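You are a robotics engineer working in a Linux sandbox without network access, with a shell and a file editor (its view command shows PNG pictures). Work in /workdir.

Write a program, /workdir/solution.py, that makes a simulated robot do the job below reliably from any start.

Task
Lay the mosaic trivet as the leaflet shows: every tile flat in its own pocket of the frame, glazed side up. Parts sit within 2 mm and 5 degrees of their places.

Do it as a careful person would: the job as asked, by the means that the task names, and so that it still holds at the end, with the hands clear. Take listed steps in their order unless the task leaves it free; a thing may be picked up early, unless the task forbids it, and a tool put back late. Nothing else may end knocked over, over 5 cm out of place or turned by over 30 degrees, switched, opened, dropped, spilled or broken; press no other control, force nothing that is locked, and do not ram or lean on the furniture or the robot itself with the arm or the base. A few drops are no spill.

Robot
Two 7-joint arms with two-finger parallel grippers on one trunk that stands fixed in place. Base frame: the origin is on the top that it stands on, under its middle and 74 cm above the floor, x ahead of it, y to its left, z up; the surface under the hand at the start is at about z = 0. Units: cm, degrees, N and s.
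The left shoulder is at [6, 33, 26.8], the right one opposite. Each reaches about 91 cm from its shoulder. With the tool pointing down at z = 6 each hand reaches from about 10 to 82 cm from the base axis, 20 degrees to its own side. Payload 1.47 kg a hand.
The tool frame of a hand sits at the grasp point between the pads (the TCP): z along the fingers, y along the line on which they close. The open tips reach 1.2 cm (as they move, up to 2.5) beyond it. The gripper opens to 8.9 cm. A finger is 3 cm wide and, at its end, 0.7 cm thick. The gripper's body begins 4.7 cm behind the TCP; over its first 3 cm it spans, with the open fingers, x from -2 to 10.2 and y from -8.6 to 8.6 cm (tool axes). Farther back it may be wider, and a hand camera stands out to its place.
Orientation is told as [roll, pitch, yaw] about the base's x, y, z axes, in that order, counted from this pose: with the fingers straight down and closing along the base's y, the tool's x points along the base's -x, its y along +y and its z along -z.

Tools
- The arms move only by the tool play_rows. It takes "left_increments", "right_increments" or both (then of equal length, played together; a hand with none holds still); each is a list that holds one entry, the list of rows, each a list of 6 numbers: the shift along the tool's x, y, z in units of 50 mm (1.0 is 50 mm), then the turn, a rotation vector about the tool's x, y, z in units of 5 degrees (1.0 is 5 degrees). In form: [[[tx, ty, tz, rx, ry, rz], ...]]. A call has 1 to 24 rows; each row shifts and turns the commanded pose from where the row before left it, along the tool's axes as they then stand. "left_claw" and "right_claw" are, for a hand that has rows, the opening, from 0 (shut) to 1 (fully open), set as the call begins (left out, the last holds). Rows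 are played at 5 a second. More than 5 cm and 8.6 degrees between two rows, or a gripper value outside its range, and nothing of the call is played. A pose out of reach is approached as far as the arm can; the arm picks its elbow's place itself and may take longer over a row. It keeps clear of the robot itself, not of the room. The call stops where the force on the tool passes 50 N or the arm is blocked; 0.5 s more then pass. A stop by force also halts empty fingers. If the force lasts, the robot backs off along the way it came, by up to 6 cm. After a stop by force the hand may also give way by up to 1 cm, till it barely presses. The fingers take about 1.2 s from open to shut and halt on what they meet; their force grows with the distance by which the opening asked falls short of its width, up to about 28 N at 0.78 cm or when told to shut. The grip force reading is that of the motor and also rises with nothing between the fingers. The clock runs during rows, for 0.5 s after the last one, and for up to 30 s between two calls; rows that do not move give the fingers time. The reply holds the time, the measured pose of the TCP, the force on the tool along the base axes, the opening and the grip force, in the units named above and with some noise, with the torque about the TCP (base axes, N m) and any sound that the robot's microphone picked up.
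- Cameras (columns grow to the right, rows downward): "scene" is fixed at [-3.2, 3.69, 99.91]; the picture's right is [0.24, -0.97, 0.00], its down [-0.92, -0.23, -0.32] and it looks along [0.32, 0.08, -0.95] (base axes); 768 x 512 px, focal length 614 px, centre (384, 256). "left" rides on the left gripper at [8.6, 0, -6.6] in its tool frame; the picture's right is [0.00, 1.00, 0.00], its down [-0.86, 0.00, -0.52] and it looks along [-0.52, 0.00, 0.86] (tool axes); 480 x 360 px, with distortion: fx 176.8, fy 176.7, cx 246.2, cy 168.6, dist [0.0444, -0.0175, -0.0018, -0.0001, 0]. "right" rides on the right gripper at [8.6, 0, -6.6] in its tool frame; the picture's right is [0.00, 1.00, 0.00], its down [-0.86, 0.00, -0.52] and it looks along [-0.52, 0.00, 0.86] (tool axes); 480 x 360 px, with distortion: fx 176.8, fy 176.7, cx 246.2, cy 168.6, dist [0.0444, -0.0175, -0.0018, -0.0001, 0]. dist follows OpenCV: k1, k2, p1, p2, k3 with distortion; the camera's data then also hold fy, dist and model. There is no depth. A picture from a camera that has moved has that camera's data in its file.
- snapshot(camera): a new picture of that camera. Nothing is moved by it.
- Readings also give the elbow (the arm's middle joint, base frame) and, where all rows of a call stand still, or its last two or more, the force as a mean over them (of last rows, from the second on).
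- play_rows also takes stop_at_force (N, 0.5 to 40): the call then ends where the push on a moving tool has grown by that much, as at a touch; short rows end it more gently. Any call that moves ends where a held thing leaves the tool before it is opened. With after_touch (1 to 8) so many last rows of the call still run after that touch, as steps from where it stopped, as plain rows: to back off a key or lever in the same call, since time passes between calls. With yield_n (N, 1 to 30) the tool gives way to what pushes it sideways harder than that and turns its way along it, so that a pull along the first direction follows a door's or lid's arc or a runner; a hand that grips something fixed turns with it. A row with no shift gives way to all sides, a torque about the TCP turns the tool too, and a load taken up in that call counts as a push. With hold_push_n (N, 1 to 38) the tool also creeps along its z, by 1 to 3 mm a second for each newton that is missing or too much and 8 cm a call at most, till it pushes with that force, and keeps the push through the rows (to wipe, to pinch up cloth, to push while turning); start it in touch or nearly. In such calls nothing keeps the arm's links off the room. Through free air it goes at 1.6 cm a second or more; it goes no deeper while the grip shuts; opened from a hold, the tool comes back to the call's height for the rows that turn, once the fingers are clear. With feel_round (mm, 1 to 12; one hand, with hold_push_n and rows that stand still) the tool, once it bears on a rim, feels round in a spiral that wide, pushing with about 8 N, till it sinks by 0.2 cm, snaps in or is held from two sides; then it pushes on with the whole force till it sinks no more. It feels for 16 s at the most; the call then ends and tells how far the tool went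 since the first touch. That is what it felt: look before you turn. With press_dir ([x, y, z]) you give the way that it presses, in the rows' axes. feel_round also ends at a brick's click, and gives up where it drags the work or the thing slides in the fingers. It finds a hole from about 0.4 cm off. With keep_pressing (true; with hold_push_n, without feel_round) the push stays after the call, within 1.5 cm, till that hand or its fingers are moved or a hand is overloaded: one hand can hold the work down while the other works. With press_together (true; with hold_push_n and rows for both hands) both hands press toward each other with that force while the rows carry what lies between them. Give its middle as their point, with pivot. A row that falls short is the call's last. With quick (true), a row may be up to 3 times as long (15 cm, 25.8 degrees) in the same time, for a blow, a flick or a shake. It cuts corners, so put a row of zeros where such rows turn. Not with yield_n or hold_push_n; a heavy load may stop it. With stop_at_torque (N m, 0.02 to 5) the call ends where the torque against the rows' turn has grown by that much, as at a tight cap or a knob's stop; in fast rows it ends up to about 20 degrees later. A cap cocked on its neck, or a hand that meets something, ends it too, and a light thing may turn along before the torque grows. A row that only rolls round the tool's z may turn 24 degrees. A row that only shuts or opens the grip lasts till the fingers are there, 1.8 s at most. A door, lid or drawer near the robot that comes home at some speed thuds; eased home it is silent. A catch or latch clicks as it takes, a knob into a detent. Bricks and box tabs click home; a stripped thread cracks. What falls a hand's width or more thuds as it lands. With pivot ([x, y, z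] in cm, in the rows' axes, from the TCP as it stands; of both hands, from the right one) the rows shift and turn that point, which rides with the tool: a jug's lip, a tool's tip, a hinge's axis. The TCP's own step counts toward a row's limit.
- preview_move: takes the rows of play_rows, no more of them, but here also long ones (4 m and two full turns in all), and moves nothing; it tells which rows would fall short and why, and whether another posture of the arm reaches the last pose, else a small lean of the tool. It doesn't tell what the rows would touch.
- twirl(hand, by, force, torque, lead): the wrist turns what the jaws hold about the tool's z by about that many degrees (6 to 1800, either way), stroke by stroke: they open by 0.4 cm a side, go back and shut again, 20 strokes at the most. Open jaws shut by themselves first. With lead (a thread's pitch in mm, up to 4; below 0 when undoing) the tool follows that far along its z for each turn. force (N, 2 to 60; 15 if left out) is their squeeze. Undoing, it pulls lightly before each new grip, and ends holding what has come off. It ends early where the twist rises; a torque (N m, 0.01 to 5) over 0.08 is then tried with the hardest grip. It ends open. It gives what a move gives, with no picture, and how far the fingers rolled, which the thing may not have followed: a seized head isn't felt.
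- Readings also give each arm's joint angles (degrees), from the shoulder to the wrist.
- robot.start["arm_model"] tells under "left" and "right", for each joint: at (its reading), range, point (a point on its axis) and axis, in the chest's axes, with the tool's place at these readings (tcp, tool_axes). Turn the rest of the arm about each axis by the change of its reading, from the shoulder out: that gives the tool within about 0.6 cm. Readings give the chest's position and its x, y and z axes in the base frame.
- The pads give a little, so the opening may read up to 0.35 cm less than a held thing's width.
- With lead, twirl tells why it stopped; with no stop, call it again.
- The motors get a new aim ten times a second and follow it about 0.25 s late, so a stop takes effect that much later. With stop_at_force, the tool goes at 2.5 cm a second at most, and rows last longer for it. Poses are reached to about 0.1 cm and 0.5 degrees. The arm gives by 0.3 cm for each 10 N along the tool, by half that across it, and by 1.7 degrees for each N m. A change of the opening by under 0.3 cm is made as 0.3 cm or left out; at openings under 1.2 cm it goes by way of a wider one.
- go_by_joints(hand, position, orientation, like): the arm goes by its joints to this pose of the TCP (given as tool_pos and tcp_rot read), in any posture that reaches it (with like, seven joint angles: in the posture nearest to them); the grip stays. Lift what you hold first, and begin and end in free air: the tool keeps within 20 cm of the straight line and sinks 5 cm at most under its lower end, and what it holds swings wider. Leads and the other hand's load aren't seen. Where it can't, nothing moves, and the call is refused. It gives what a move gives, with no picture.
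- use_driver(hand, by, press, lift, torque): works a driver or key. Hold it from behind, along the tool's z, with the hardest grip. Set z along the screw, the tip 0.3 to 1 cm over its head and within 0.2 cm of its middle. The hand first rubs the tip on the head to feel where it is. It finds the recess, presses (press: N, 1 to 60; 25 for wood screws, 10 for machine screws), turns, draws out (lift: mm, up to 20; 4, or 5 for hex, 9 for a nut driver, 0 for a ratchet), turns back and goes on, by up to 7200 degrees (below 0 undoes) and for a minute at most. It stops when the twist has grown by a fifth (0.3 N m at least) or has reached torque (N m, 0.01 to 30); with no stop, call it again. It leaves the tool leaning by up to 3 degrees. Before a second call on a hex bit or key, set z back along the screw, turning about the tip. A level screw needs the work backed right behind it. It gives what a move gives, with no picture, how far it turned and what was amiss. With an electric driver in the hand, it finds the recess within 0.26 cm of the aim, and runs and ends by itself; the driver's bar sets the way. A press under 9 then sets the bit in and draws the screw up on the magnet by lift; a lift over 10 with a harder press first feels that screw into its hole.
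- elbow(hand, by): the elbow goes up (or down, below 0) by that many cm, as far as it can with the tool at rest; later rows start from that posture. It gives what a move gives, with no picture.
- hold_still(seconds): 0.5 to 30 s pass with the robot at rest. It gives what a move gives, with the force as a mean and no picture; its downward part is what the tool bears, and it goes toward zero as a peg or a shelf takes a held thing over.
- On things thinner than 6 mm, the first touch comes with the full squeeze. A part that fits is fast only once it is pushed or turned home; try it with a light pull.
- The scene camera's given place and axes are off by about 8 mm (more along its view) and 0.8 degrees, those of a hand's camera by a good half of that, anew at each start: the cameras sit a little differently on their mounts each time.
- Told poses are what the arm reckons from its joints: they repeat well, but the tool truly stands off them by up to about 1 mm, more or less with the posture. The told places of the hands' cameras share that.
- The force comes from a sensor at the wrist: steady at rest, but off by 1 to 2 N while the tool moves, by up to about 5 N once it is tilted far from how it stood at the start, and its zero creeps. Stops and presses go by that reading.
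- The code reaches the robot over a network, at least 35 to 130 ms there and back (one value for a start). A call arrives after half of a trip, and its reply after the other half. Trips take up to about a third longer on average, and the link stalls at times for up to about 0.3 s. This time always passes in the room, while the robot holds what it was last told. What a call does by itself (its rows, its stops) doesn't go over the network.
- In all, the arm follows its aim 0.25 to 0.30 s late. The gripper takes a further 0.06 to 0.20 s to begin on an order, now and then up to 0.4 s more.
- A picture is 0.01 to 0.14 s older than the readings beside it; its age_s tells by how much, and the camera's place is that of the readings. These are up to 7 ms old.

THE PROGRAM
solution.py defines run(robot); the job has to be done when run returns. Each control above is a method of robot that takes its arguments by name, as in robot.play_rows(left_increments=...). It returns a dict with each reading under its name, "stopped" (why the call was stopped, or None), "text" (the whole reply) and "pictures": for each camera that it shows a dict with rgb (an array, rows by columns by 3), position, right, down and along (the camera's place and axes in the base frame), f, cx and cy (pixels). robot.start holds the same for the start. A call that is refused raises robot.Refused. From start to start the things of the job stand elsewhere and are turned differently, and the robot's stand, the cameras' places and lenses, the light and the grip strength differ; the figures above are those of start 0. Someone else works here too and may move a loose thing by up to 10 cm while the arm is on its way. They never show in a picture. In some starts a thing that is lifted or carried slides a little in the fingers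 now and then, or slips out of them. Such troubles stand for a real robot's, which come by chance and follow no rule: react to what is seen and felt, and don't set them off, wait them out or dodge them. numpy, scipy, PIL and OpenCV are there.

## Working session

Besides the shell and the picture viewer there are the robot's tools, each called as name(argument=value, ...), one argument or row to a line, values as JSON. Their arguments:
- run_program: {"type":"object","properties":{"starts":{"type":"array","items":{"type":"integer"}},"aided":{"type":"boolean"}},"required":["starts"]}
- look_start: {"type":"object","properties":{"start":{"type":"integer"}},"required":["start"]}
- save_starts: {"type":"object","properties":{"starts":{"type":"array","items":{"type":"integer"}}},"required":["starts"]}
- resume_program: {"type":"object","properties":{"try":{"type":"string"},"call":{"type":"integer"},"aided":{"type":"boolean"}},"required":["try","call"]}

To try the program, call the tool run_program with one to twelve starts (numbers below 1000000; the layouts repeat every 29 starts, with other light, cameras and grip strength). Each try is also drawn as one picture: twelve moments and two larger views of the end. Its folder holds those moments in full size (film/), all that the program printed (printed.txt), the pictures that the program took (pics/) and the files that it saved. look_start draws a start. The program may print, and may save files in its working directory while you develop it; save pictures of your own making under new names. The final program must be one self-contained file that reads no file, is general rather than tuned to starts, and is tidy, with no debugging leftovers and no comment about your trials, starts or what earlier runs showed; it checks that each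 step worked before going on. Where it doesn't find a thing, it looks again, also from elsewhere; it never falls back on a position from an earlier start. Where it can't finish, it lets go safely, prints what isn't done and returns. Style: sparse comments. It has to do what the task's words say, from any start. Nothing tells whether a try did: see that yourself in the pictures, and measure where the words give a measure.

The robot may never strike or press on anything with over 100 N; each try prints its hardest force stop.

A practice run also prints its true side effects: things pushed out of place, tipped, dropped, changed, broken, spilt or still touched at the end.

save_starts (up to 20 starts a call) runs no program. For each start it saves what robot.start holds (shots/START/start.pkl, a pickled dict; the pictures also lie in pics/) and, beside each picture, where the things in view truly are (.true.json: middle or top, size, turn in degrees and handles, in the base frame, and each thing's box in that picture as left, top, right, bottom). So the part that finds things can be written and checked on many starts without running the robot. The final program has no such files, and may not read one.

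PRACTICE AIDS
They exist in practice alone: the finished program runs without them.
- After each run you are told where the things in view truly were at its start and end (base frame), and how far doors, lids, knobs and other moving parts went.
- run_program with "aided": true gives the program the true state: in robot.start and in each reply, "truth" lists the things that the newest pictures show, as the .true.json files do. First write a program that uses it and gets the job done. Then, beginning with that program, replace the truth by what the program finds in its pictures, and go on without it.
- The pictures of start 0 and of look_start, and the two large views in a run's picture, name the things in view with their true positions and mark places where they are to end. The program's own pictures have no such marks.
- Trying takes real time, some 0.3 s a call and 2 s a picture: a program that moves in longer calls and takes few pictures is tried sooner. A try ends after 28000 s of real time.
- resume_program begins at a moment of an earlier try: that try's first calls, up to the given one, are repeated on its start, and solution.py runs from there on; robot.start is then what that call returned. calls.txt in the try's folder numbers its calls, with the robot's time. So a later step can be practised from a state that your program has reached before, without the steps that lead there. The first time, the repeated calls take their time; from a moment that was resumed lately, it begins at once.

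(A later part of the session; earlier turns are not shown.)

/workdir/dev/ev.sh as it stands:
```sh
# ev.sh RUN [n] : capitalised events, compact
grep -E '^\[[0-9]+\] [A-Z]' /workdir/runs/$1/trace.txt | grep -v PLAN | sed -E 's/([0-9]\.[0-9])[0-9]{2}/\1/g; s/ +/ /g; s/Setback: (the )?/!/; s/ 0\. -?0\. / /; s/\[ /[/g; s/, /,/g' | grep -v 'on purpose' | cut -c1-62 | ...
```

```bash
cd /workdir && cat dev/p1.py
```

```text
"""Lay the mosaic trivet as its leaflet shows: small tiles first, then oblong, then large."""
from collections import Counter
from contextlib import suppress
from dataclasses import dataclass
from functools import cached_property
from itertools import cycle, product

import cv2
import numpy as np
from scipy import ndimage
from scipy.spatial.transform import Rotation

# Sizes of the kit and of the gripper. Lengths are in cm and angles in degrees throughout.
CELLS, PITCH, JOINT, THICK = 6, 2.6, 0.2, 1.0
OUTER, INNER = 9.4, 7.85
RIM_HEIGHT, POCKET_DEPTH, RIB_HEIGHT = 2.1, 0.6, 0.4
LAID_HEIGHT = RIM_HEIGHT - POCKET_DEPTH + THICK
TRAY_FLOOR, TRAY_RIM = 0.4, 1.2
SIZES = {(1, 1): 'small', (2, 1): 'oblong', (2, 2): 'large'}
SHADES = ('black', 'grey', 'white')
GLAZE_LIGHT, BACK_COLOUR = dict(zip(SHADES, (50, 140, 215))), (185, 170, 136)
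CARD_WIDTH, CARD_HEIGHT, CARD_LEAN = 42.0, 30.6, 30.0
PLAN_UP, PLAN_RIGHT, PLAN_SCALE = 6.33, 13.38, 0.4745
TIP_REACH = ([0.0, 1.3, 2.4, 3.1, 4.0, 5.0, 6.0, 8.9], [2.42, 2.5, 2.5, 2.47, 2.39, 2.26, 2.08, 1.2])
FULL_OPEN = 8.9

TRAVEL = 6.8
DOWN = np.diag([-1.0, 1.0, -1.0, 1.0])
SIDES = np.array([[1.0, 0, 0], [0, 1, 0], [-1, 0, 0], [0, -1, 0]])


class Setback(Exception):
    """A step did not work out."""


class Stopped(Setback):
    """The robot ended a move early."""


class FellShort(Setback):
    """An arm did not get where it was sent."""


class OutOfReach(Setback):
    """No arm may go to a place."""


class Slip(Setback):
    """The held tile has left the fingers."""


# ---------------------------------------------------------------- geometry

def pose(x=0.0, y=0.0, z=0.0, yaw=0.0):
    c, s = np.cos(np.radians(yaw)), np.sin(np.radians(yaw))
    return np.array([[c, -s, 0, x], [s, c, 0, y], [0, 0, 1, z], [0, 0, 0, 1.0]])


def twist(v):
    """The pose given by a shift v[:3] and a rotation vector v[3:]."""
    T = pose(*v[:3])
    T[:3, :3] = cv2.Rodrigues(np.radians(np.asarray(v[3:], float)))[0]
    return T


def tipped(roll=0.0, pitch=0.0):
    return twist([0, 0, 0, roll, pitch, 0])


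def untwist(T):
    return np.r_[T[:3, 3], Rotation.from_matrix(T[:3, :3]).as_rotvec(degrees=True)]


def between(A, B):
    return np.linalg.inv(A) @ B


def apply(T, points):
    return np.asarray(points, float) @ T[:3, :3].T + T[:3, 3]


def yaw_of(T):
    return np.degrees(np.arctan2(T[1, 0], T[0, 0]))


def tilt_of(T):
    return np.degrees(np.arccos(min(1.0, T[2, 2])))


def level(T, z):
    return pose(T[0, 3], T[1, 3], z, yaw_of(T))


def apart(A, B):
    return np.linalg.norm(A[:2, 3] - B[:2, 3])


def wrap(angle, period=360):
    return (angle + period / 2) % period - period / 2


def unit(v):
    return v / (np.linalg.norm(v, axis=-1, keepdims=True) + 1e-9)


def grid(xs, ys, zs=(0.0,)):
    return np.stack(np.meshgrid(xs, ys, zs, indexing='ij'), -1).reshape(-1, 3)


def span(half, step):
    return np.arange(-round(half / step), round(half / step) + 1) * step


def tip_reach(opening):
    return np.interp(opening, *TIP_REACH)


def half_of(cells):
    return (np.array(cells) * PITCH - JOINT) / 2


def inside(points, T, half):
    return (abs((points - T[:3, 3])[..., :2] @ T[:2, :2]) < half).all(-1)


def face_of(cells, T):
    return apply(T, grid(span(0.6, 0.3), span(0.6, 0.3)) * [*cells, 0])


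def solve(misses, spread, start=None, soft=0.5):
    """Robust least squares of pixel misses; spread is each unknown's likely size."""
    spread = np.asarray(spread, float)
    x = np.zeros(len(spread)) if start is None else start.copy()
    prior = (0.4 / spread) ** 2
    for _ in range(3):
        r = misses(x)
        J = np.stack([misses(x + d) - r for d in np.eye(len(x)) * 1e-4], 1) * 1e4
        step = np.zeros(len(x))
        for scale in (8, 4, 2, 1, 1):
            w = 1 / (1 + ((r + J @ step) / (soft * scale)) ** 2)
            step = -np.linalg.solve(J.T @ (J * w[:, None]) + np.diag(prior), J.T @ (w * r) + prior * x)
        x = x + step
    return x


# ---------------------------------------------------------------- pictures

class View:
    """A picture with its camera; `seen` is false where the hand hides the room."""

    def __init__(self, picture, hand, mount, opening):
        self.picture, self.hand, self.opening = picture, hand, opening
        self.rgb = np.asarray(picture['rgb'], np.float32)
        self.camera = hand @ mount
        self.seen = np.zeros(self.rgb.shape[:2], np.float32)
        self.seen[4:-4, 4:-4] = 1

    @cached_property
    def cast(self):
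        """The hue that colourless things have in this picture."""
        tone = np.log(self.rgb[(self.rgb.min(2) > 50) & (self.rgb.max(2) < 235)])
        chroma, cast = tone - tone.mean(1, keepdims=True), np.zeros(3)
        for within in (0.25, 0.18, 0.12, 0.08):
            cast = np.median(np.vstack([cast, chroma[np.linalg.norm(chroma - cast, axis=1) < within]]), 0)
        return np.exp(cast)

    def pixels(self, points, camera=None):
        camera = self.camera if camera is None else camera
        p = self.picture
        local = (points - camera[:3, 3]) @ camera[:3, :3]
        depth = np.maximum(local[..., 2], 0.3)
        x, y = local[..., 0] / depth, local[..., 1] / depth
        k1, k2, p1, p2, k3 = p.get('dist', [0] * 5)
        r = np.minimum(x * x + y * y, 3.5)
        gain = 1 + r * (k1 + r * (k2 + r * k3))
        u = x * gain + 2 * p1 * x * y + p2 * (r + 2 * x * x)
        v = y * gain + 2 * p2 * x * y + p1 * (r + 2 * y * y)
        return np.stack([p['f'] * u + p['cx'], p.get('fy', p['f']) * v + p['cy']], -1) - 0.5

    def hide(self, points):
        hull = cv2.convexHull(self.pixels(points).clip(-3000, 3000).astype(np.int32))
        cv2.fillConvexPoly(self.seen, hull, 0)

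    def shows(self, points):
        return sample(self.seen, self.pixels(points)) > 0.99

    def colours(self, points):
        return sample(self.rgb, self.pixels(points))

    def across(self, points, along, outward, reach):
        """Cuts across an edge: pixels, normals, offsets, and the colours with their slopes there."""
        uv = self.pixels(points)
        tangent = unit(self.pixels(points + 0.01 * along) - uv)
        normal = tangent[:, ::-1] * [-1, 1]
        normal *= np.sign(((self.pixels(points + 0.01 * outward) - uv) * normal).sum(1))[:, None]
        s = span(reach + 3, 0.25)
        cuts = uv[:, None] + s[:, None] * normal[:, None]
        colour = np.mean([sample(self.rgb, cuts + k * tangent[:, None], cv2.INTER_CUBIC) for k in span(2, 1)], 0)
        slope = 4 * ndimage.gaussian_filter1d(colour, 3, axis=1, order=1)
        return uv, normal, s[12:-12], colour, slope[:, 12:-12]


def sample(image, uv, how=cv2.INTER_LINEAR):
    flat = uv.reshape(-1, uv.shape[-2], 2).astype(np.float32)
    return cv2.remap(image, flat, None, how).reshape(uv.shape[:-1] + image.shape[2:])


@dataclass
class Edges:
    """Points of a model, and where one picture shows the edges through them."""
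    view: View
    points: np.ndarray
    uv: np.ndarray
    normal: np.ndarray

    @classmethod
    def at_peaks(cls, view, points, uv, normal, s, strength, least, trust=1.0, masked=True):
        peaks = strength * (strength == ndimage.maximum_filter1d(strength, 3, axis=1))
        k = (peaks * trust).argmax(1).clip(1, len(s) - 2)
        a, b, c = (strength[np.arange(len(k)), k + i] for i in (-1, 0, 1))
        offset = s[k] + 0.125 * (a - c) / np.minimum(a - 2 * b + c, -1e-6)
        good = (b > least) & (b >= a) & (b >= c) & (sample(view.seen, uv) > 0.99 if masked else True)
        return cls(view, points[good], (uv + offset[:, None] * normal)[good], normal[good])

    def misses(self, T, camera=None):
        return ((self.view.pixels(apply(T, self.points), camera) - self.uv) * self.normal).sum(1)


# ---------------------------------------------------------------- frame and leaflet
# A frame's pose lies in the middle of its rim's top, with x toward the handle.

def search_frame(view, planes, reach_x, reach_y):
    """The best match of a wooden rim with a handle on any of these planes: (score, pose)."""
    step = 0.4
    x, y = np.meshgrid(span(12.8, step), span(12.8, step), indexing='ij')
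    ring = np.maximum(abs(x), abs(y))
    tab = (np.minimum(abs(x), abs(y)) < 1.8) & (ring > OUTER) & (ring < 11.8)
    wood = (ring > INNER) & (ring < OUTER) | tab & (x > OUTER)
    around = ((ring > OUTER) & (ring < 11) | tab) & ~wood
    template = (wood / wood.sum() - around / around.sum()).astype(np.float32)
    red, blue = view.rgb[..., 0], view.rgb[..., 2]
    woody = np.clip((red - blue) / (red + blue + 20) * 4 - 0.35, 0, 1)
    woody = (woody - 0.4) * view.seen
    xs, ys = span(reach_x + 12.8, step), span(reach_y + 12.8, step)
    points = grid(xs, ys).reshape(len(xs), len(ys), 3)
    best = (-1.0, None)
    for plane in planes:
        scores = cv2.matchTemplate(sample(woody, view.pixels(apply(plane, points))), template, cv2.TM_CCORR)
        if scores.max() > best[0]:
            i, j = np.array(np.unravel_index(scores.argmax(), scores.shape)) + len(x) // 2
            best = (float(scores.max()), plane @ pose(xs[i], ys[j]))
    return best


def spot_frame(view, x, y, reach):
    return search_frame(view, [pose(x, y, RIM_HEIGHT, yaw) for yaw in range(0, 360, 3)], reach, reach)


def rim_edges(view, T, reach):
    outward = np.repeat(SIDES, 40, 0)
    along = np.cross([0, 0, 1], outward)
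    points = outward * OUTER + along * np.tile(np.linspace(-8.6, 8.6, 40), 4)[:, None]
    bare = (outward[:, 0] < 1) | (abs(points[:, 1]) > 3.6)
    points, along, outward = points[bare], along[bare] @ T[:3, :3].T, outward[bare] @ T[:3, :3].T
    uv, normal, s, _, slope = view.across(apply(T, points), along, outward, reach)
    return Edges.at_peaks(view, points, uv, normal, s, slope[..., 2] - slope[..., 0], 5)


def fit_rim(view, guess, spread, reaches=(8, 3, 2)):
    """The frame's pose near a guess, or None if the picture does not bear it out."""
    x = np.zeros(6)
    for reach in reaches:
        edges = rim_edges(view, guess @ twist(x), reach)
        x = solve(lambda d: edges.misses(guess @ twist(d)), spread, x, reach / 6)
    T = guess @ twist(x)
    hits = edges.points[abs(edges.misses(T)) < 0.7]
    per_side = (hits @ SIDES.T > OUTER - 0.1).sum(0)
    return T if len(hits) >= 25 and min(per_side[::2].sum(), per_side[1::2].sum()) >= 4 else None


def finger_edges(view, reach):
    inward = np.repeat(SIDES[1::2], 8, 0)
    points = grid(np.tile(np.linspace(-0.8, 0.8, 8), 2), (0,), (-tip_reach(view.opening),)) - inward * view.opening / 2
    turn = view.hand[:3, :3]
    uv, normal, s, _, slope = view.across(apply(view.hand, points), turn[:, 0], inward @ turn.T, reach)
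    return Edges.at_peaks(view, points, uv, normal, s, slope[..., 0], 5, masked=False)


def fit_mount(views, frames, mount):
    """How a camera sits on its hand and where the frame is, from the frame's pose as each view shows it."""
    rims = [rim_edges(view, T, 2) for view, T in zip(views, frames)]
    frame, fingers = level(frames[0], RIM_HEIGHT), []

    def misses(x):
        M, T, shifts = mount @ twist(x[:6]), frame @ pose(x[6], x[7], 0, x[8]), x[10:].reshape(-1, 6)
        return np.concatenate([e.misses(T @ twist(d), e.view.hand @ M) for e, d in zip(rims, shifts)]
                              + [e.misses(np.eye(4), M) + x[9] for e in fingers])

    for _ in range(2):
        x = solve(misses, [0.6] * 3 + [0.3] * 3 + [2, 2, 4, 1] + ([0.04] * 3 + [0.07] * 3) * len(views))
        print('fit', x[:10], abs(x[10:].reshape(-1, 6)).max(0), np.mean(abs(misses(x)) < 0.7), [len(e.points) for e in fingers])
        if abs(x[10:].reshape(-1, 6)[:, :3]).max() > 0.3 or np.mean(abs(misses(x)) < 0.7) < 0.8:
            raise Setback('the views of the frame disagree')
        for view in views:
            view.camera = view.hand @ mount @ twist(x[:6])
        fingers = [finger_edges(view, 4) for view in views]
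    return mount @ twist(x[:6]), frame @ pose(x[6], x[7], 0, x[8])


@dataclass(eq=False)
class Pocket:
    """Its pose is that of the laid tile's top within the frame, with x along the longer side."""
    cells: tuple
    pose: np.ndarray
    shade: str = ''
    filled: bool = False


def read_pockets(views, frame):
    """Join the cells of the frame's grid that no rib parts."""
    joined = np.zeros((2 * CELLS - 1,) * 2, bool)
    joined[::2, ::2] = True
    for i, j in np.argwhere(np.indices(joined.shape).sum(0) % 2):
        x, y = (np.array([i, j]) - CELLS + 1) * PITCH / 2
        rib = frame @ pose(x, y, RIB_HEIGHT - POCKET_DEPTH, 0 if i % 2 else 90)
        points = apply(rib, grid(span(0.5, 0.05), span(0.8, 0.1))).reshape(21, 17, 3)
        pale = [(v.colours(points) @ [-0.3, 0, 1]).mean(1) for v in views if v.shows(points).all()]
        if not pale:
            raise Setback('part of the frame is hidden')
        joined[i, j] = np.median([p[6:15].max() - max(p[0], p[-1]) for p in pale]) < 6
    pockets = []
    for box in ndimage.find_objects(ndimage.label(joined)[0]):
        cells = [(s.stop - s.start + 1) // 2 for s in box]
        x, y = [(s.start + s.stop + 1 - 2 * CELLS) * PITCH / 4 for s in box]
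        place = pose(x, y, THICK - POCKET_DEPTH, 90 * (cells[1] > cells[0]))
        pockets.append(Pocket((max(cells), min(cells)), place))
    if any(p.cells not in SIZES for p in pockets) or sum(np.prod(p.cells) for p in pockets) != CELLS ** 2:
        raise Setback('the pockets are not clear')
    return pockets


# The leaflet's pose lies in the middle of its foot, with x away from the reader.
CARD_FACE = tipped(pitch=CARD_LEAN - 90)
CARD_PLAN = CARD_FACE @ pose(PLAN_UP, -PLAN_RIGHT) @ np.diag([PLAN_SCALE] * 3 + [1])


def read_leaflet(view, near, pockets):
    """Give each pocket the shade that the drawing from above has; returns the leaflet's pose."""
    feet = [near @ pose(yaw=yaw) @ pose(x) for yaw in span(30, 5) for x in span(13, 0.65)]
    score, plan = search_frame(view, [foot @ CARD_PLAN for foot in feet], 0.8, 44)
    plan = fit_rim(view, plan, [2, 2, 2, 5, 1, 3], (4, 2, 2)) if score > 0.35 else None
    if plan is None:
        raise Setback('the leaflet is not in sight')
    patches = [face_of(p.cells, plan @ level(p.pose, 0)) for p in pockets]
    light = np.array([view.colours(patch).mean(1) for patch in patches])
    light = (light - light.mean(1).min()) / np.ptp(light.mean(1))
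    if light.std(1).max() > 0.08 or not all(view.shows(patch).all() for patch in patches):
        raise Setback('the leaflet does not match the pockets')
    for pocket, value in zip(pockets, light.mean(1)):
        pocket.shade = 'white' if value > 0.65 else 'grey' if value > 0.16 else 'black'
    return level(plan @ np.linalg.inv(CARD_PLAN), 0)
```

```bash
cd /workdir && cat dev/p2.py; cat dev/x2.py dev/x4.py dev/rec.py; cat dev/ed.py 2>/dev/null || cat ed.py; ls; ls dev
```

```text
# ---------------------------------------------------------------- tiles

@dataclass(eq=False)
class Tile:
    """Its pose lies in the middle of its glazed side, with x along the longer edge."""
    cells: tuple
    pose: np.ndarray
    shade: str = ''

    def upper_face(self):
        """The pose of whichever face is on top, and the tile's half sizes along that pose's axes."""
        middle = self.pose @ pose(z=-THICK / 2)
        turns = [tipped(roll) for roll in range(0, 360, 90)] + [tipped(pitch=90), tipped(pitch=-90)]
        turn = max(turns, key=lambda R: (middle @ R)[2, 2] * (1 + 0.7 * abs(R[2, 2])))
        half = abs([*half_of(self.cells), THICK / 2] @ turn[:3, :3])
        return middle @ turn @ pose(z=half[2]), half


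def border_of(cells, count, share):
    """Points along the middle share of each edge of a tile's top, and their outward directions."""
    outward = np.repeat(SIDES, count, 0)
    along = np.cross([0, 0, 1], outward) * np.tile(np.linspace(-share, share, count), 4)[:, None]
    return (outward + along) * [*half_of(cells), 0], outward


def shade_of(view, cells, T):
    """Judge a tile's brightness against the ground round it, which shares its shadows."""
    border, outward = border_of(cells, 5, 1)
    ground = np.percentile(view.colours(apply(T, border + outward - [0, 0, THICK])).max(1), 65)
    tone = np.median(view.colours(face_of(cells, T)).mean(1)) / np.sqrt(255 * ground + 1)
    shade_of.tone = tone
    return SHADES[np.digitize(tone, (0.5, 1.01))]


def corners_of(cells, T, margin=0.0):
    x, y = half_of(cells) + margin
    return apply(T, grid((-x, x), (-y, y), (0, -THICK)))


def spot_tiles(view, plane, reach):
    """Plain, colourless rectangles of a tile's size on a level plane, the clearest first."""
    step, found = 0.13, []
    xs = span(reach + 3, step)
    points = grid(xs, xs).reshape(len(xs), len(xs), 3)
    tone = np.log(cv2.GaussianBlur(view.rgb, (0, 0), 0.6) + 12)
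    for yaw in range(0, 90, 6):
        uv = view.pixels(apply(plane @ pose(yaw=yaw), points))
        flat, seen = sample(tone, uv), sample(view.seen, uv)
        slopes = np.gradient(flat, step, axis=(0, 1))
        for cells in ((1, 1), (2, 1), (1, 2), (2, 2)):
            n = (half_of(cells) / step).round().astype(int)
            sides, rough = [], 0
            for axis, slope in enumerate(slopes):
                strip = cv2.blur(slope, ((7, 1), (1, 7))[axis])
                strip = np.sqrt(cv2.transform(strip * strip, np.ones((1, 3))))
                rough = np.maximum(rough, cv2.dilate(strip, np.ones(2 * n - 9)))
                strip = cv2.dilate(strip, np.ones(((3, 1), (1, 3))[axis]))
                strip = cv2.erode(strip, np.ones(((1, 2 * n[1] - 9), (2 * n[0] - 9, 1))[axis]))
                sides += [np.roll(strip, shift, axis) for shift in (-n[axis], n[axis])]
            score = np.prod(sides, 0) ** 0.125 * np.min(sides, 0) ** 0.5 / (rough + 0.35)
            score *= cv2.erode(seen, np.ones(2 * n + 1), borderValue=0)
            for i, j in np.argwhere((score > 0.8) & (score == cv2.dilate(score, np.ones((9, 9))))):
                colour = np.exp(flat[i - 4:i + 5, j - 4:j + 5].mean((0, 1)))
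                if np.hypot(xs[i], xs[j]) < reach and colour.max() < 1.35 * colour.min():
                    T = plane @ pose(yaw=yaw) @ pose(xs[i], xs[j], 0, 90 * (cells == (1, 2)))
                    found.append((score[i, j], Tile((max(cells), min(cells)), T)))
    tiles = []
    for score, tile in sorted(found, key=lambda item: -item[0]):
        if all(apart(tile.pose, t.pose) > 0.8 * (half_of(t.cells) + half_of(tile.cells))[1] for t in tiles):
            tile.shade = shade_of(view, tile.cells, tile.pose)
            tiles.append(tile)
            tile.score, tile.tone = score, shade_of.tone
    return tiles


def tile_edges(view, cells, T, reach):
    """The edges of the top, and the lower edges of those sides that show as a clear band."""
    top, outward = border_of(cells, 12, 0.72)
    along = np.cross([0, 0, 1], outward)
    ray = between(T, view.camera)[:3, 3] - top
    band = view.picture['f'] * THICK * (ray * outward).sum(1) / (ray * ray).sum(1)
    use = np.r_[(band < 0.5) | (band > 2.5), band > 2.5]
    points = np.r_[top, top - [0, 0, THICK]][use]
    own = view.colours(apply(T, np.r_[top - 0.5 * outward, top - [0, 0, 0.55]][use]))[:, None]
    along, outward = (np.r_[d, d][use] @ T[:3, :3].T for d in (along, outward))
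    uv, normal, s, colour, slope = view.across(apply(T, points), along, outward, reach)
    # Unlike a shadow's edge, a tile's edge changes the hue and borders on the tile's own colour.
    slope = slope - 0.55 * slope.mean(2, keepdims=True)
    stray = np.linalg.norm(colour[:, 1:-23] - own, axis=2) / (6 + 0.15 * np.linalg.norm(own, axis=2))
    return Edges.at_peaks(view, points, uv, normal, s, np.linalg.norm(slope, axis=2), 1.2, 1 / (1 + stray ** 4))


def fit_tile(views, cells, guess, spread, reaches=(7, 3, 1.5)):
    """A tile's pose near a guess, and the share of its edges that the pictures bear out."""
    x = np.zeros(7)
    for reach in reaches:
        edges = [tile_edges(view, cells, guess @ twist(x[:6]), reach) for view in views]

        def misses(d):
            return np.concatenate([e.misses(guess @ twist(d[:6])) for e in edges]) + d[6]

        x = solve(misses, [*spread, 0.1], x, reach / 5)
    return guess @ twist(x[:6]), np.sum(abs(misses(x)) < 1) / (48 * len(views))


def shows_back(view, tile):
    """The bare back is warmer in hue than any glaze."""
    red, _, blue = np.median(view.colours(face_of(tile.cells, tile.pose)), 0) / view.cast + 40
    return red > 1.185 * blue


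class StraySearch:
    """Finds a tile that rests on the known things, any way up. A guess is a shift and three angles."""

    def __init__(self, views, tile, reach, relief, doubted):
        self.half, self.reach = np.float32([*half_of(tile.cells), THICK / 2]), reach
        self.origin = level(tile.pose, 0)[:3, 3]
        self.doubted = np.reshape(doubted, (-1, 1, 2)) - self.origin[:2]
        self.paints = np.full((2, 1, 3, 1, 3), np.sqrt(GLAZE_LIGHT[tile.shade]), np.float32)
        self.paints[1, :, 2] = np.sqrt(BACK_COLOUR)
        xs = span(reach + 7, 0.1)
        floor = grid(xs, xs).reshape(len(xs), -1, 3).swapaxes(0, 1) + self.origin
        self.ground = np.float32(relief(floor.reshape(-1, 3)).reshape(len(xs), -1))
        self.sights = [(np.float32(view.camera[:3, 3] - self.origin),
                        np.float32(np.sqrt(view.colours(floor) / view.cast + 4))) for view in views]

    def pixels(self, points):
        return (points[..., :2] + self.reach + 7) * 10

    def placed(self, guesses):
        """The tile's axes and its middle for each guess."""
        axes = np.float32(Rotation.from_euler('xyz', guesses[:, 3:], degrees=True).inv().as_matrix())
        skin = np.float32(grid(span(0.9, 0.45), span(0.9, 0.45), (-1, 1)) * self.half) @ axes
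        below = sample(self.ground, self.pixels(skin + guesses[:, None, :3]))
        return axes, np.float32(guesses[:, :3] + np.outer((below - skin[..., 2]).max(1), [0, 0, 1]))[:, None]

    def probes(self, margin):
        """For a view from one corner: points on either side of the edges, then five on each face."""
        rim = self.half * [np.roll((t, *signs), axis) for axis in (0, 1)
                           for signs in ((1, -1), (-1, 1), (1, 1)) for t in (-0.6, 0, 0.6)]
        nudge = margin * np.repeat([(0, 1, -1), (1, 0, -1)], 9, 0)
        inner = np.maximum(self.half - margin - 0.1, 0.2)
        faces = [np.where(np.arange(3) == axis, self.half, np.roll((0, u, v), axis) * inner)
                 for axis in range(3) for u, v in ((0, 0), (-1, -1), (-1, 1), (1, -1), (1, 1))]
        return np.float32(np.r_[rim - nudge, rim + nudge, faces])

    def rate(self, guesses, probes):
        """How well outline and colours fit: one row for the guesses as they are, one for them turned over."""
        axes, middles = self.placed(guesses)
        scores = []
        for eye, image in self.sights:
            ray = (eye - middles) @ axes.swapaxes(1, 2)
            points = probes * np.sign(ray) @ axes + middles - eye
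            tones = sample(image, self.pixels(eye - points * eye[2] / points[..., 2:])) + 0.01
            step = np.linalg.norm(tones[:, :18] - tones[:, 18:36], axis=2)
            edges = (step / (step + 1)).reshape(-1, 2, 3, 3).mean(3)
            outline = edges[..., :2].prod((1, 2)) ** 0.25 + 0.3 * edges.mean((1, 2))
            faces = tones[:, 36:].reshape(-1, 3, 5, 3)
            area = np.maximum(abs(ray[:, 0]) / self.half - 1, 1e-3)
            area /= area.sum(1, keepdims=True)
            ratio = np.log(faces / self.paints)
            rough = np.linalg.norm(faces - faces.mean(2, keepdims=True), axis=3)
            tint = np.maximum(np.ptp(ratio, axis=4) * faces[..., 1] - 0.5, 0)
            light = np.maximum(abs((area * ratio.mean((3, 4))).sum(2)) - 0.25, 0)
            fits = outline - (area * (0.22 * rough + 0.3 * tint).mean(3)).sum(2) - 0.8 * light
            scores.append(np.where(ray[:, 0, 2] > 0, fits, fits[::-1]))
        standing = np.minimum(abs(axes[..., 2]) @ self.half / self.half[1], 1.1)
        doubts = (np.linalg.norm(self.doubted - guesses[:, :2], axis=2) < 2).sum(0)
        distance = np.hypot(guesses[:, 0], guesses[:, 1])
        return np.mean(scores, 0) - 0.15 * standing - guesses[:, 2] ** 2 - 0.08 * (doubts + distance / self.reach)

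    def best(self):
        """The likeliest pose and its score."""
        random, count = np.random.default_rng(0), 5000 * self.reach ** 2
        guesses = random.uniform(-1, 1, (count, 6)) * [self.reach, self.reach, 0, 1, 1, 90]
        guesses[:, 3:5] *= random.choice([(0, 0), (20, 20), (50, 25), (100, 10), (10, 100)], count)
        probes = self.probes(0.45)
        scores = np.concatenate([self.rate(part, probes).max(0) for part in np.split(guesses, count // 1000)])
        for keep, margin in ((400, 0.35), (150, 0.25), (50, 0.2), (20, 0.15), (10, 0.15), (5, 0.15)):
            broods = guesses[np.argsort(-scores)[:keep], None] + margin * (
                random.normal(size=(keep, 150, 6)) * np.linspace(0, 1, 150)[:, None] * [1, 1, 1, 25, 25, 25])
            probes = self.probes(margin)
            rates = np.array([self.rate(brood, probes).max(0) for brood in broods])
            guesses, scores = broods[np.arange(keep), rates.argmax(1)], rates.max(1)
        guess = guesses[[scores.argmax()]]
        (axes,), ((middle,),) = self.placed(guess)
        T = pose(*middle + self.origin)
        T[:3, :3] = axes.T
        return T @ tipped(180 * self.rate(guess, probes).argmax()) @ pose(z=THICK / 2), scores.max()


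def spot_trays(view, plane):
    """Large blue or green squares: (pose of the rim's top, half size)."""
    step = 0.3
    xs, ys = span(30, step), span(60, step)
    uv = view.pixels(apply(plane, grid(xs, ys).reshape(len(xs), len(ys), 3)))
    red, green, blue = cv2.split(sample(view.rgb * view.seen[..., None], uv) + 5)
    mask = (blue > 1.6 * red) | (green > 0.6 * (red + blue))
    trays = []
    for outline in cv2.findContours(ndimage.binary_opening(mask).T.astype(np.uint8), cv2.RETR_EXTERNAL, 1)[0]:
        (i, j), size, yaw = cv2.minAreaRect(outline)
        if cv2.contourArea(outline) * step ** 2 > 400 and np.ptp(size) * step < 0.8:
            trays.append((plane @ pose(xs[0] + i * step, ys[0] + j * step, 0, yaw), np.mean(size) * step / 2))
    return trays



_rng = np.random.default_rng(1)
def FAULT(job):
    return np.eye(4)

_state = {}
def FAULT(job):
    rng = _state.setdefault('rng', np.random.default_rng(int(1000 * job.robot.start['left_tool_pos'][0] + job.robot.start['pictures']['left']['rgb'].sum())))
    key = len(job.open_pockets())
    if key in _state:
        return np.eye(4)
    _state[key] = 1
    u, arm = rng.random(), job.arm
    if u < 0.3:
        for _ in range(20):
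            k = rng.random()
            y = rng.choice([-1, 1]) * (11 + rng.normal() * 0.8) if k < 0.45 else rng.uniform(-9, 9) if k < 0.8 else rng.uniform(-30, 30)
            H = pose(*(job.frame @ pose(rng.uniform(-9, 9), y))[:2, 3], TRAVEL, yaw_of(arm.aim) + rng.uniform(-40, 40))
            if job.allows(arm, arm.flipped, H):
                lean = 0 if arm.flipped or abs(H[0, 0]) > 0.6 or H[0, 3] > job.frame[0, 3] + 4 else rng.choice([0, 50, 65])
                H = pose(z=1.0 * bool(lean)) @ H @ tipped(pitch=lean)
                arm.move(H)
                arm.held_width = 0
                print('DROP', H[:2, 3].round(1), lean)
                with suppress(Stopped):
                    arm.move(pose(*rng.normal(size=2) * 1.5) @ H, opening=arm.opening + 0.6, step=0.7)
                raise Slip('dropped on purpose')
    elif u < 0.5:
        a, r = rng.uniform(0, 6.3), rng.uniform(0.12, 0.3)
        print('OFF', round(r, 2))
        return pose(r * np.cos(a), r * np.sin(a), 0, rng.normal() * 1.5)
    return np.eye(4)


_run = run


def run(robot):
    import pickle, traceback
    log = []

    class Proxy:
        Refused = robot.Refused
        start = robot.start

        def __getattr__(self, name):
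            def call(**kw):
                try:
                    r = getattr(robot, name)(**kw)
                except robot.Refused as e:
                    log.append((name, kw, str(e)))
                    raise
                log.append((name, kw, {**r, 'pictures': {c: {k: v for k, v in p.items() if k != 'rgb'} for c, p in r['pictures'].items()}}))
                return r
            return call
    import builtins
    out = open('trace.txt', 'w')

    def say(*a):
        n = '[%d]' % sum(isinstance(l[1], dict) for l in log)
        builtins.print(n, *a, file=out, flush=True)
        if str(a[0])[:4] in ('The ', 'Not '):
            builtins.print(n, str(' '.join(map(str, a)))[:110])
    globals()['print'] = say
    globals()['LOG'] = log
    np.set_printoptions(suppress=True, linewidth=200, precision=3, legacy='1.25')
    try:
        _run(Proxy())
    finally:
        pickle.dump((robot.start, log), open('log.pkl', 'wb'))
class F:
    def __init__(s,n): s.p=f'/workdir/dev/{n}.py'; s.t=open(s.p).read()
    def __enter__(s): return s
    def __exit__(s,e,*a):
        if e is None: open(s.p,'w').write(s.t)
    def rep(s,a,b,n=1):
        assert s.t.count(a)>=1 and (n==0 or s.t.count(a)==n),(s.t.count(a),a)
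        s.t=s.t.replace(a,b)
    def cut(s,a,b,new):
        i=s.t.index(a); j=s.t.index(b,i+1) if b else len(s.t)
        s.t=s.t[:i]+new+s.t[j:]
__pycache__
dev
dev_v1
dev_v2
dev_v3
pics
runs
shots
solution.py
start0
v
b2.py
b2v.py
b3.py
ba.pkl
ba.py
base.py
bench.py
calls.py
cases.py
cases_018_start12.pkl
cases_018_start14.pkl
cases_018_start18.pkl
cases_018_start2.pkl
cases_018_start21.pkl
cases_018_start28.pkl
cases_018_start3.pkl
cases_018_start4.pkl
cases_020_start18.pkl
cases_020_start3.pkl
cases_020_start36.pkl
cases_020_start37.pkl
cases_020_start38.pkl
cases_020_start39.pkl
cases_020_start4.pkl
cases_020_start41.pkl
cases_021_start42.pkl
cases_021_start43.pkl
cases_021_start44.pkl
cases_021_start45.pkl
cases_021_start46.pkl
cases_021_start47.pkl
cases_024_start12.pkl
cases_024_start18.pkl
cases_024_start2.pkl
cases_024_start28.pkl
ed.py
ev.sh
exp.py
leaf.py
mk.sh
mont.py
off.py
p1.py
p2.py
p3.py
p4.py
pecks.py
rec.py
s2.py
slips.py
survey.py
sv.py
tones.py
tones2.py
tr.py
v0.py
warm.py
why.py
x1.py
x2.py
x3.py
x4.py
x5.py
```

```bash
cd /workdir && ls runs/025_start46 | head; ls runs/025_start46/film; cat dev/sv.py; cat dev/calls.py; for r in 43 45 47 48 49; do echo $r; bash dev/ev.sh 025_start$r 400; done
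```

```text
calls.txt
film
film.png
log.pkl
pics
printed.txt
solution.py
trace.txt
00_0s.png
01_88s.png
02_240s.png
03_476s.png
04_910s.png
05_1264s.png
06_1958s.png
07_2686s.png
08_3351s.png
09_3941s.png
10_4874s.png
11_5473s.png
import sys; sys.path.insert(0,'/workdir/dev')
from off import *
rows=[]
for a in sys.argv[1:]:
    run,k,x,y=a.split(':'); k=int(k)
    views,mounts,log=load(run)
    vs=[v for v in views if v.call<=k][-3:]
    rows.append(np.hstack([crop(v,pose(float(x),float(y),1.5),half=50,k=3,gamma=0.8) for v in vs]))
cv2.imwrite('/workdir/v/a.png',np.vstack(rows))
import pickle,sys
s,log=pickle.load(open(f'/workdir/runs/{sys.argv[1]}/log.pkl','rb'))
log=[l for l in log if isinstance(l[1],dict)]
for k in range(int(sys.argv[2]),min(len(log),int(sys.argv[3]))+1):
    n,kw,r=log[k-1]
    side='left' if 'left' in str(kw) else 'right'
    if not isinstance(r,dict): print(k,n,'REFUSED',r); continue
    if n=='snapshot': print(k,n); continue
    print(k,n[:4],len(kw.get(side+'_increments',[[]])[0]),*[f'{a[-5:]}={round(b,2) if isinstance(b,float) else b}' for a,b in kw.items() if 'incr' not in a and a!='after_touch'],'T' if 'a touch' in r['text'] else '',(r['stopped'] or '')[:70],*[r.get(side+x) for x in ('_tool_pos','_tcp_rot','_wrist_force','_opening','_finger_force')+(('_joint angles',) if len(sys.argv)>4 else ())],*[(a,b) for a,b in r.items() if 'sound' in a or 'heard' in a])
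43
[73] OFF 0.14;[132] OFF 0.21;[139] PINCH 0 0.39;[203] OFF 0.25;[214] PINCH 0 0.41;[223] PINCH 90 0.42;[269] DROP [25.5 15.6] 0;[283] STRAY (2,1) 3 [25.5 15.9 0.9] 1 0.94;[367] OFF 0.13;[395] SLIDE [25.6 16.1 1. ] [-10.4 -0.7 0. ];[511] DROP [37.4 -3.4] 0;[528] STRAY (2,2) 3 [37.1 -3.5 3.2] 12 0.77;[528] RELOCATE [37.6 -3.7 2.3] -32 0 5.0 False;[549] STRAY (2,2) 3 [34.2 -12.6 1.3] 2 0.83;[577] The mosaic is laid.;
45
[4] !it found no way there; nothing moved;[28] !frame has moved;[121] OFF 0.19;[141] DROP [26.2 3.2] 0;[154] STRAY (1,1) 3 [25.4 2.6 1.0] 94 0.64;[154] RELOCATE [25.4 2.5 1.1] 87 0 2.4 True;[176] STRAY (1,1) 3 [35.2 -5.7 1.59 ] 87 0.67;[176] RELOCATE [35.2 -6.3 1.5] -88 0 2.4 True;[195] STRAY (1,1) 3 [35.0 -5.8 1.4] 2 1.02;[282] DROP [35.7 8.1] 0;[294] STRAY (1,1) 3 [35.71 6.2 3.3] 9 0.72;[294] RELOCATE [35.7 6.2 2.4] 28 0 2.4 False;[313] STRAY (1,1) 3 [35.6 -6.4 1.3] 0 0.83;[356] OFF 0.28;[363] PINCH 0 0.6;[372] SLIDE [32.5 50.9 1.4 ] [-1.2 -0.75 0. ];[402] OFF 0.18;[487] OFF 0.18;[520] SLIDE [45.2 -20.5 1.4 ] [-3.1 1.4 0. ];[593] !tile slipped out of the fingers;[605] STRAY (2,2) 3 [36.2 6.14 3.4] 13 0.97;[605] RELOCATE [36.2 6.1 2.6] 54 0 5.0 False;[625] STRAY (2,2) 3 [35.6 -3.1 1.4] 0 1.11;[706] The mosaic is laid.;
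47
[178] DROP [29.3 21.3] 0;[194] STRAY (1,1) 4 [29.4 21.1 1.7 ] 20 0.6;[194] RELOCATE [28.2 22.2 1.9 ] -46 0 2.4 False;[201] !fingers did not close on the tile;[215] STRAY (1,1) 3 [25.6 20.6 0.9] 15 0.4;[223] SLIDE [40.56 -15.7 1.4 ] [-4.4 0.1 0. ];[283] SLIDE [29.1 21.5 1. ] [0.4 1.4 0. ];[287] !stopped in row 7 (left hand): the force on the tool cha;[302] STRAY (1,1) 4 [28.8 20.89 1.4] 30 0.44;[308] SLIDE [29.0 21.0 1. ] [-12.9 -0.4 0. ];[310] !stopped in row 7 (right hand): the force on the tool ch;[323] STRAY (1,1) 3 [29.1 20.8 1.4] 22 0.5;[323] RELOCATE [29.8 22.27 1.1] 65 0 2.4 False;[348] STRAY (1,1) 4 [36.3 -18.0 1.2] 8 0.7;[348] RELOCATE [36.3 -18.04 0.41 ] -2 0 2.4 False;[372] STRAY (1,1) 4 [37.7 -18.0 1.3] 3 0.78;[397] DROP [32. 10.] 0;[409] STRAY (1,1) 3 [29.0 11.2 1.8] 177 0.85;[409] RELOCATE [28.9 11.1 1.9] -109 0 2.4 False;[434] STRAY (1,1) 4 [37.78 -17.7 0.3] 180 0.89;[434] RELOCATE [37.78 -17.7 0.5] 0 22 2.4 True;[459] STRAY (1,1) 4 [37.88 -17.4 1.3] 6 0.74;[545] DROP [34.1 9.9] 0;[558] STRAY (2,1) 3 [34.4 10.8 3.3] 20 0.86;[558] RELOCATE [34.4 10.7 2.53 ] 21 0 2.4 False;[576] STRAY (2,1) 3 [29.6 -12.1 1.3] 0 1.06;[649] SLIDE [37.3 -27.1 1.4 ] [-1.6 1.8 0. ];[676] OFF 0.15;[702] DROP [24.4 5.3] 0;[718] STRAY (2,2) 3 [24.2 6.2 3.45 ] 12 0.69;[718] RELOCATE [24.2 6.3 2.6] 49 0 5.0 False;[737] STRAY (2,2) 3 [24.0 -7.9 1.3] 0 0.94;[784] DROP [21.9 24. ] 0;[792] !left arm fell short;[811] STRAY (2,2) 3 [21.7 24.5 1.88 ] 11 0.86;[811] RELOCATE [21.7 24.4 1.0] -88 0 5.0 False;[838] STRAY (2,2) 4 [32.7 -8.1 1.4] 1 0.9;[886] RELOCATE [23.0 -25.2 0.55 ] -84 0 5.0 False;[922] OFF 0.27;[924] !tile does not go into its pocket;[947] STRAY (2,2) 3 [34.7 -8.1 1.2] 1 0.82;[976] The mosaic is laid.;
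48
[19] !views of the frame disagree;[78] !it found no way there; nothing moved;[103] DROP [30.1 5.4] 0;[114] STRAY (1,1) 3 [29.4 5.5 1.0] 3 0.64;[156] DROP [22.8 -6.1] 0;[173] STRAY (1,1) 3 [23.5 -6.7 1.4] 1 0.81;[233] OFF 0.18;[279] DROP [35.4 15.6] 0;[295] STRAY (1,1) 4 [34.7 17.2 2.6] 6 0.6;[295] RELOCATE [34.7 17.2 1.9 ] 56 0 2.4 False;[316] STRAY (1,1) 3 [34.6 -1.5 1.3] 1 0.87;[344] SLIDE [23.5 -6.7 1.4 ] [2.5 ];[373] SLIDE [29.3 5.2 1. ] [-11.9 0.4 0. ];[390] !fingers get no hold of the tiles that are due;[413] !a tile is missing (small,grey);[425] STRAY (1,1) 3 [28.8 -2.1 1.5] 2 0.38;[435] SLIDE [19.18 5.6 1. ] [-1.2 -0.8 0. ];[471] OFF 0.26;[478] PINCH 0 0.39;[499] OFF 0.18;[543] DROP [24.2 6.2] 0;[557] STRAY (2,1) 3 [24.6 5.5 0.9] 3 0.79;[601] DROP [34. 20.6] 0;[617] STRAY (2,1) 4 [34.1 20.7 2.7] 6 0.95;[617] SLIDE [34.1 20.7 2.7] [1.3 -1.4 0. ];[631] STRAY (2,1) 4 [35.2 19.8 2.9] 7 0.97;[631] RELOCATE [35.2 19.8 2.0] 71 0 2.4 False;[650] STRAY (2,1) 3 [35.0 -5.4 1.3] 0 1.03;[693] OFF 0.25;[700] PINCH 0 0.42;[709] SLIDE [24.6 5.2 1. ] [-7.4 0.7 0. ];[731] !a tile is missing (oblong,white);[743] STRAY (2,1) 3 [41.4 -1.79 3.0] 38 0.37;[764] !a tile is missing (oblong,white);[776] STRAY (2,1) 3 [29.4 22.8 2.59 ] 3 0.49;[794] !a tile is missing (oblong,white);[808] STRAY (2,1) 4 [42.7 -3.4 2.77 ] 21 0.2;[827] !a tile is missing (oblong,white);[841] STRAY (2,1) 3 [29.5 34.5 3.9] 88 0.13;[961] OFF 0.22;[979] The mosaic is laid.;
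49
[89] DROP [29.1 30.8] 0;[105] STRAY (1,1) 4 [28.1 33.4 0.9] 157 0.77;[105] RELOCATE [28.1 33.7 1.0] 87 0 2.4 False;[126] STRAY (1,1) 3 [37.5 46.0 0.4] 177 0.81;[126] RELOCATE [37.5 45.9 0.6] -91 22 2.4 True;[148] STRAY (1,1) 3 [37.7 46.5 1.4] 92 0.7;[148] RELOCATE [37.7 46.2 1.4] -89 0 2.4 True;[167] STRAY (1,1) 3 [37.8 45.6 1.4] 1 1.0;[205] DROP [27.9 18.1] 0;[220] STRAY (1,1) 4 [27.8 18.5 3.0] 24 0.82;[220] RELOCATE [27.8 18.4 2.3 ] 67 0 2.4 False;[240] STRAY (1,1) 3 [34.6 -13.9 1.3] 0 0.96;[280] DROP [34.5 18.7] 0;[293] STRAY (1,1) 3 [35.6 17.9 2.9] 36 0.71;[293] RELOCATE [35.4 17.9 2.3] -4 0 2.4 False;[315] STRAY (1,1) 3 [34.64 -13.5 1.3] 0 0.94;[359] DROP [21.9 28.2] 0;[388] STRAY (1,1) 4 [21.5 27.8 3.1] 1 0.74;[388] RELOCATE [21.5 27.8 2.2] 127 0 2.4 False;[412] STRAY (1,1) 3 [29.8 -0.0 1.3] 1 0.85;[451] DROP [33.4 7.8] 0;[467] STRAY (1,1) 3 [33.6 8.77 1.5] 33 0.62;[467] RELOCATE [33.65 8.4 1.0] 89 0 2.4 False;[487] STRAY (1,1) 3 [29.5 0.3 1.3] 1 0.91;[513] SLIDE [26.3 57.1 1.4 ] [-0.9 -1.7 0. ];[547] SLIDE [41.5 -5.0 1.4 ] [-6.6 -10.6 0. ];[617] DROP [26.1 -2.7] 0;[633] STRAY (2,1) 3 [26.3 -3.11 1.3] 5 0.86;[736] DROP [36.5 -2.1] 0;[749] STRAY (2,1) 3 [36.5 -2.6 1.92 ] 8 0.75;[749] RELOCATE [37.0 -1.7 1.2] 58 0 2.4 False;[768] STRAY (2,1) 3 [35.7 -7.0 1.3] 1 0.79;[813] DROP [24.5 9.2] 0;[829] STRAY (2,2) 3 [24.4 8.0 2.0] 24 0.68;[829] RELOCATE [24.4 7.9 1.2] -82 0 5.0 False;[848] STRAY (2,2) 3 [24.1 2.2 1.4] 1 1.03;[918] DROP [26.2 9.7] 0;[934] STRAY (2,2) 3 [26.2 9.5 2.8] 17 0.71;[934] RELOCATE [26.26 9.3 1.9] -74 0 5.0 False;[952] STRAY (2,2) 3 [26.4 1.8 1.3] 3 0.86;[977] SLIDE [38.9 54.8 1.4 ] [-1.0 -1.1 0. ];[1011] The mosaic is laid.;
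```

View /workdir/runs/025_start46/film/11_5473s.png

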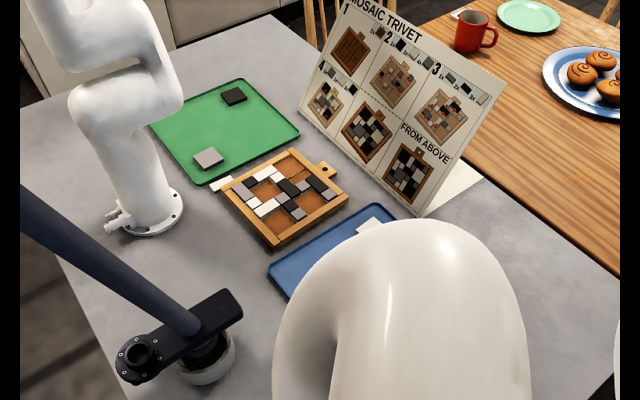

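```bash
cd /workdir && python dev/calls.py 025_start46 724 733 q; python dev/calls.py 025_start46 1400 1408 q; python dev/calls.py 025_start46 1443 1448 q; python dev/calls.py 025_start45 1 8 q; python dev/calls.py 025_start48 74 82 q; cat runs/025_start46/printed.txt
```

```text
724 play 5 _claw=0.15   [22.98, 25.26, 5.93] [-0.1, -0.1, 90.3] [1.0, 0.2, 0.4] 1.25 0.1 [-86.6, 13.2, 120.6, 156.9, 157.9, -31.8, 144.0]
725 play 23 force=1.5 T  [23.0, 25.26, 4.99] [0.0, -0.1, 90.2] [0.8, 0.8, 4.3] 1.25 0.0 [-82.6, 10.5, 115.3, 156.8, 160.1, -29.2, 140.9]
726 play 3   [22.95, 25.24, 6.85] [-0.1, 0.1, 90.2] [1.2, 0.6, 0.5] 1.25 0.0 [-88.9, 15.9, 123.9, 156.9, 156.2, -34.3, 146.3]
727 play 17 _claw=0.03   [27.24, 31.46, 6.83] [-0.3, 0.3, -5.4] [0.9, 0.1, 0.7] 0.27 0.1 [-78.3, 45.6, 103.8, 157.7, 121.8, -54.2, 69.1]
728 elbo 0 hand=left by=10   [27.25, 31.47, 6.81] [-0.2, 0.2, -5.3] [1.2, 0.5, 0.5] 0.27 0.1 [-95.4, 10.8, 106.7, 150.8, 161.7, -33.9, 21.7]
729 play 7 force=5   [27.35, 31.41, 4.05] [0.1, 0.0, -5.8] [1.0, 0.2, 0.7] 0.3 0.1 [-71.6, 13.7, 86.1, 152.6, 151.2, -29.6, 34.2]
730 play 20 force=1.5 T  [27.41, 31.42, 3.42] [0.1, 0.0, -5.7] [1.3, -0.3, 3.7] 0.0 21.6 [-66.7, 14.3, 81.7, 152.8, 149.1, -28.6, 36.7]
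731 play 24 ush_n=5   [24.05, 31.2, 3.41] [0.2, -0.1, -4.3] [2.3, 0.0, 4.0] 0.0 21.2 [-88.6, 10.3, 104.1, 158.7, 156.0, -25.8, 33.3]
732 play 10 ush_n=5   [24.01, 31.17, 3.41] [0.2, -0.1, -4.3] [2.3, 0.6, 4.2] 0.0 22.3 [-88.7, 10.2, 104.3, 158.7, 156.0, -25.8, 33.4]
733 play 4  stopped in row 2 (left hand): the held thing left the tool; the comman [23.98, 31.17, 3.96] [0.2, 0.0, -4.3] [0.9, 0.2, 0.1] 0.42 0.1 [-93.3, 11.6, 109.4, 158.8, 155.1, -27.3, 34.6]
1400 play 23 force=1.5 T  [35.98, 17.4, 5.01] [0.0, 0.1, -90.0] [0.6, 0.7, 3.8] 1.25 0.2 [-29.3, 45.1, 75.9, 130.5, 121.7, -53.9, -5.1]
1401 play 3   [35.99, 17.33, 6.79] [0.0, 0.1, -90.0] [1.0, 0.1, 0.7] 1.25 0.0 [-31.1, 44.2, 78.8, 129.7, 124.2, -55.9, -6.9]
1402 play 22 _claw=0.03   [24.05, 30.98, 6.75] [-0.1, -0.1, 30.5] [1.0, -0.2, 1.1] 0.3 0.2 [-106.4, 17.7, 124.4, 158.3, 153.8, -34.6, 71.9]
1403 play 7 force=5   [24.16, 30.98, 4.11] [-0.1, -0.1, 30.5] [0.7, -0.1, 1.3] 0.3 0.0 [-93.6, 11.7, 109.8, 158.4, 155.5, -27.6, 69.1]
1404 play 20 force=1.5 T  [24.24, 30.94, 3.71] [-0.2, -0.1, 30.5] [-0.3, 0.1, 6.3] 0.27 0.3 [-87.1, 14.0, 105.2, 159.1, 149.9, -27.7, 76.1]
1405 play 24 ush_n=5  stopped in row 12 (left hand): the arm was blocked (arm near the robot [21.59, 30.98, 3.66] [-0.1, 0.2, 31.5] [1.1, 0.1, 1.2] 0.3 0.0 [-110.1, 11.4, 126.6, 162.9, 158.9, -25.5, 67.8]
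1406 play 5 _claw=0.09   [21.56, 31.07, 3.7] [0.0, 0.2, 31.5] [0.1, 2.5, 3.2] 0.76 0.0 [-110.3, 11.6, 126.7, 162.9, 158.7, -25.7, 67.9]
1407 play 5   [21.59, 31.02, 8.79] [-0.1, 0.2, 31.5] [0.9, 0.1, 1.2] 0.8 0.0 [-121.8, 23.6, 141.3, 161.4, 157.3, -39.6, 71.2]
1408 play 24   [35.11, 62.44, 30.17] [-0.2, -0.5, 45.2] [0.8, 0.3, 1.0] 0.8 0.2 [-89.9, 29.6, 68.6, 84.4, 152.5, -84.0, 23.9]
1443 play 7 force=5   [24.5, 31.18, 4.08] [0.0, -0.1, 30.5] [1.0, 0.0, 1.0] 0.42 0.1 [-113.9, 3.7, 122.8, 156.3, 172.5, -25.8, 46.1]
1444 play 20 force=1.5 T  [24.44, 31.19, 3.52] [0.1, -0.2, 30.5] [-0.4, -0.5, 4.8] 0.34 0.0 [-112.7, 1.7, 120.0, 156.4, 176.2, -24.4, 41.3]
1445 play 24 ush_n=5   [19.08, 30.17, 3.43] [0.0, -0.3, 32.9] [1.9, 1.6, 5.6] 0.23 0.0 [-119.9, 13.6, 143.2, 167.7, 159.5, -24.4, 75.8]
1446 play 5 ush_n=5  stopped in row 2 (left hand): the arm was blocked (hand on something o [19.0, 30.16, 3.44] [0.0, -0.2, 32.9] [0.4, -0.1, 2.0] 0.23 0.0 [-119.6, 13.7, 142.8, 167.7, 159.5, -24.5, 75.6]
1447 play 5 _claw=0.08   [18.96, 30.23, 3.46] [0.2, -0.1, 32.9] [0.2, 2.4, 2.3] 0.68 0.1 [-119.7, 13.7, 142.8, 167.8, 159.4, -24.7, 75.7]
1448 play 5   [19.07, 30.18, 8.79] [0.0, -0.2, 32.9] [0.8, 0.1, 0.6] 0.72 0.1 [-133.1, 25.4, 155.9, 165.3, 163.6, -39.1, 70.5]
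1 play 2   [37.64, 10.7, 33.33] [0.0, 0.0, 0.0] [0.0, 0.0, 0.1] 8.88 0.1 [44.2, -18.0, -7.6, 117.7, -2.4, 80.1, -142.6]
2 play 19   [32.89, -65.26, 30.03] [-0.1, -0.1, -67.2] [0.1, 0.1, 0.4] 8.88 0.1 [36.9, -42.3, -64.3, 114.6, -37.5, 87.6, -131.0]
3 play 22   [32.97, 65.21, 29.98] [0.1, 0.1, 84.9] [-0.5, 0.1, 0.5] 8.88 0.1 [2.5, -17.1, -46.1, 116.8, -12.7, 75.8, -134.2]
4 go_by_joints REFUSED it found no way there; nothing moved
5 play 2   [32.99, 65.18, 29.98] [0.2, 0.1, 84.9] [-0.2, 0.2, 0.2] 8.88 0.0 [2.5, -17.1, -46.1, 116.8, -12.7, 75.8, -134.2]
6 play 6   [32.99, 65.17, 29.98] [-0.2, -0.3, 85.4] [-0.2, 0.0, 0.2] 8.88 0.1 [2.3, -17.6, -45.8, 117.3, -13.0, 75.3, -133.4]
7 go_b 0 hand=left ition=[32.99707960683465, 65.17386661099707, 30.0] like=[-50, 10, 0, 100, 170, -70, 0] ation=[0, 0, 50]   [32.98, 65.17, 30.02] [0.0, 0.0, 50.2] [-0.2, 0.1, 0.4] 8.88 0.1 [-65.7, 20.1, 22.1, 80.7, 172.5, -80.7, 6.6]
8 play 20 _claw=1.0   [29.89, 13.17, 24.05] [0.0, 0.2, 7.8] [-0.2, 0.2, 0.6] 8.88 0.0 [-48.9, 18.6, 103.1, 117.9, 160.5, -67.7, 70.3]
74 elbo 0 hand=left by=10   [32.06, 42.09, 20.0] [-0.1, 0.1, -30.1] [0.1, -0.1, 0.1] 8.88 0.1 [-37.8, -40.0, 16.8, 154.6, 11.8, 64.8, 120.0]
75 snapshot
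76 play 24   [40.92, 45.21, 26.64] [-0.1, -0.1, 158.5] [0.2, -0.1, 0.1] 8.88 0.1 [-4.9, -21.2, -12.5, 131.1, -5.0, 69.7, -36.3]
77 play 19   [32.9, 65.17, 30.2] [-0.1, -0.1, 100.2] [0.2, -0.1, 0.3] 8.88 0.1 [-7.1, -15.3, -38.1, 117.0, -9.8, 75.2, -121.5]
78 go_by_joints REFUSED it found no way there; nothing moved
79 play 2   [32.93, 65.15, 30.19] [-0.1, -0.2, 100.2] [0.2, -0.2, 0.3] 8.88 0.1 [-7.1, -15.3, -38.1, 117.0, -9.8, 75.2, -121.5]
80 play 22 _claw=1.0   [24.6, 12.66, 24.2] [-0.2, 0.1, 37.8] [0.5, -0.1, -0.1] 8.88 0.0 [32.3, -41.6, 12.4, 149.0, 8.7, 71.9, -103.3]
81 snapshot
82 play 11 _claw=1.0   [32.62, 38.92, 20.0] [0.2, 0.0, 44.8] [0.4, -0.2, 0.3] 8.88 0.1 [9.5, -41.6, -19.7, 154.9, -14.3, 65.8, -134.6]
[1823] Not done: no arm reaches the place. Tiles still to lay: large black, large grey, large white, oblong white, la
```

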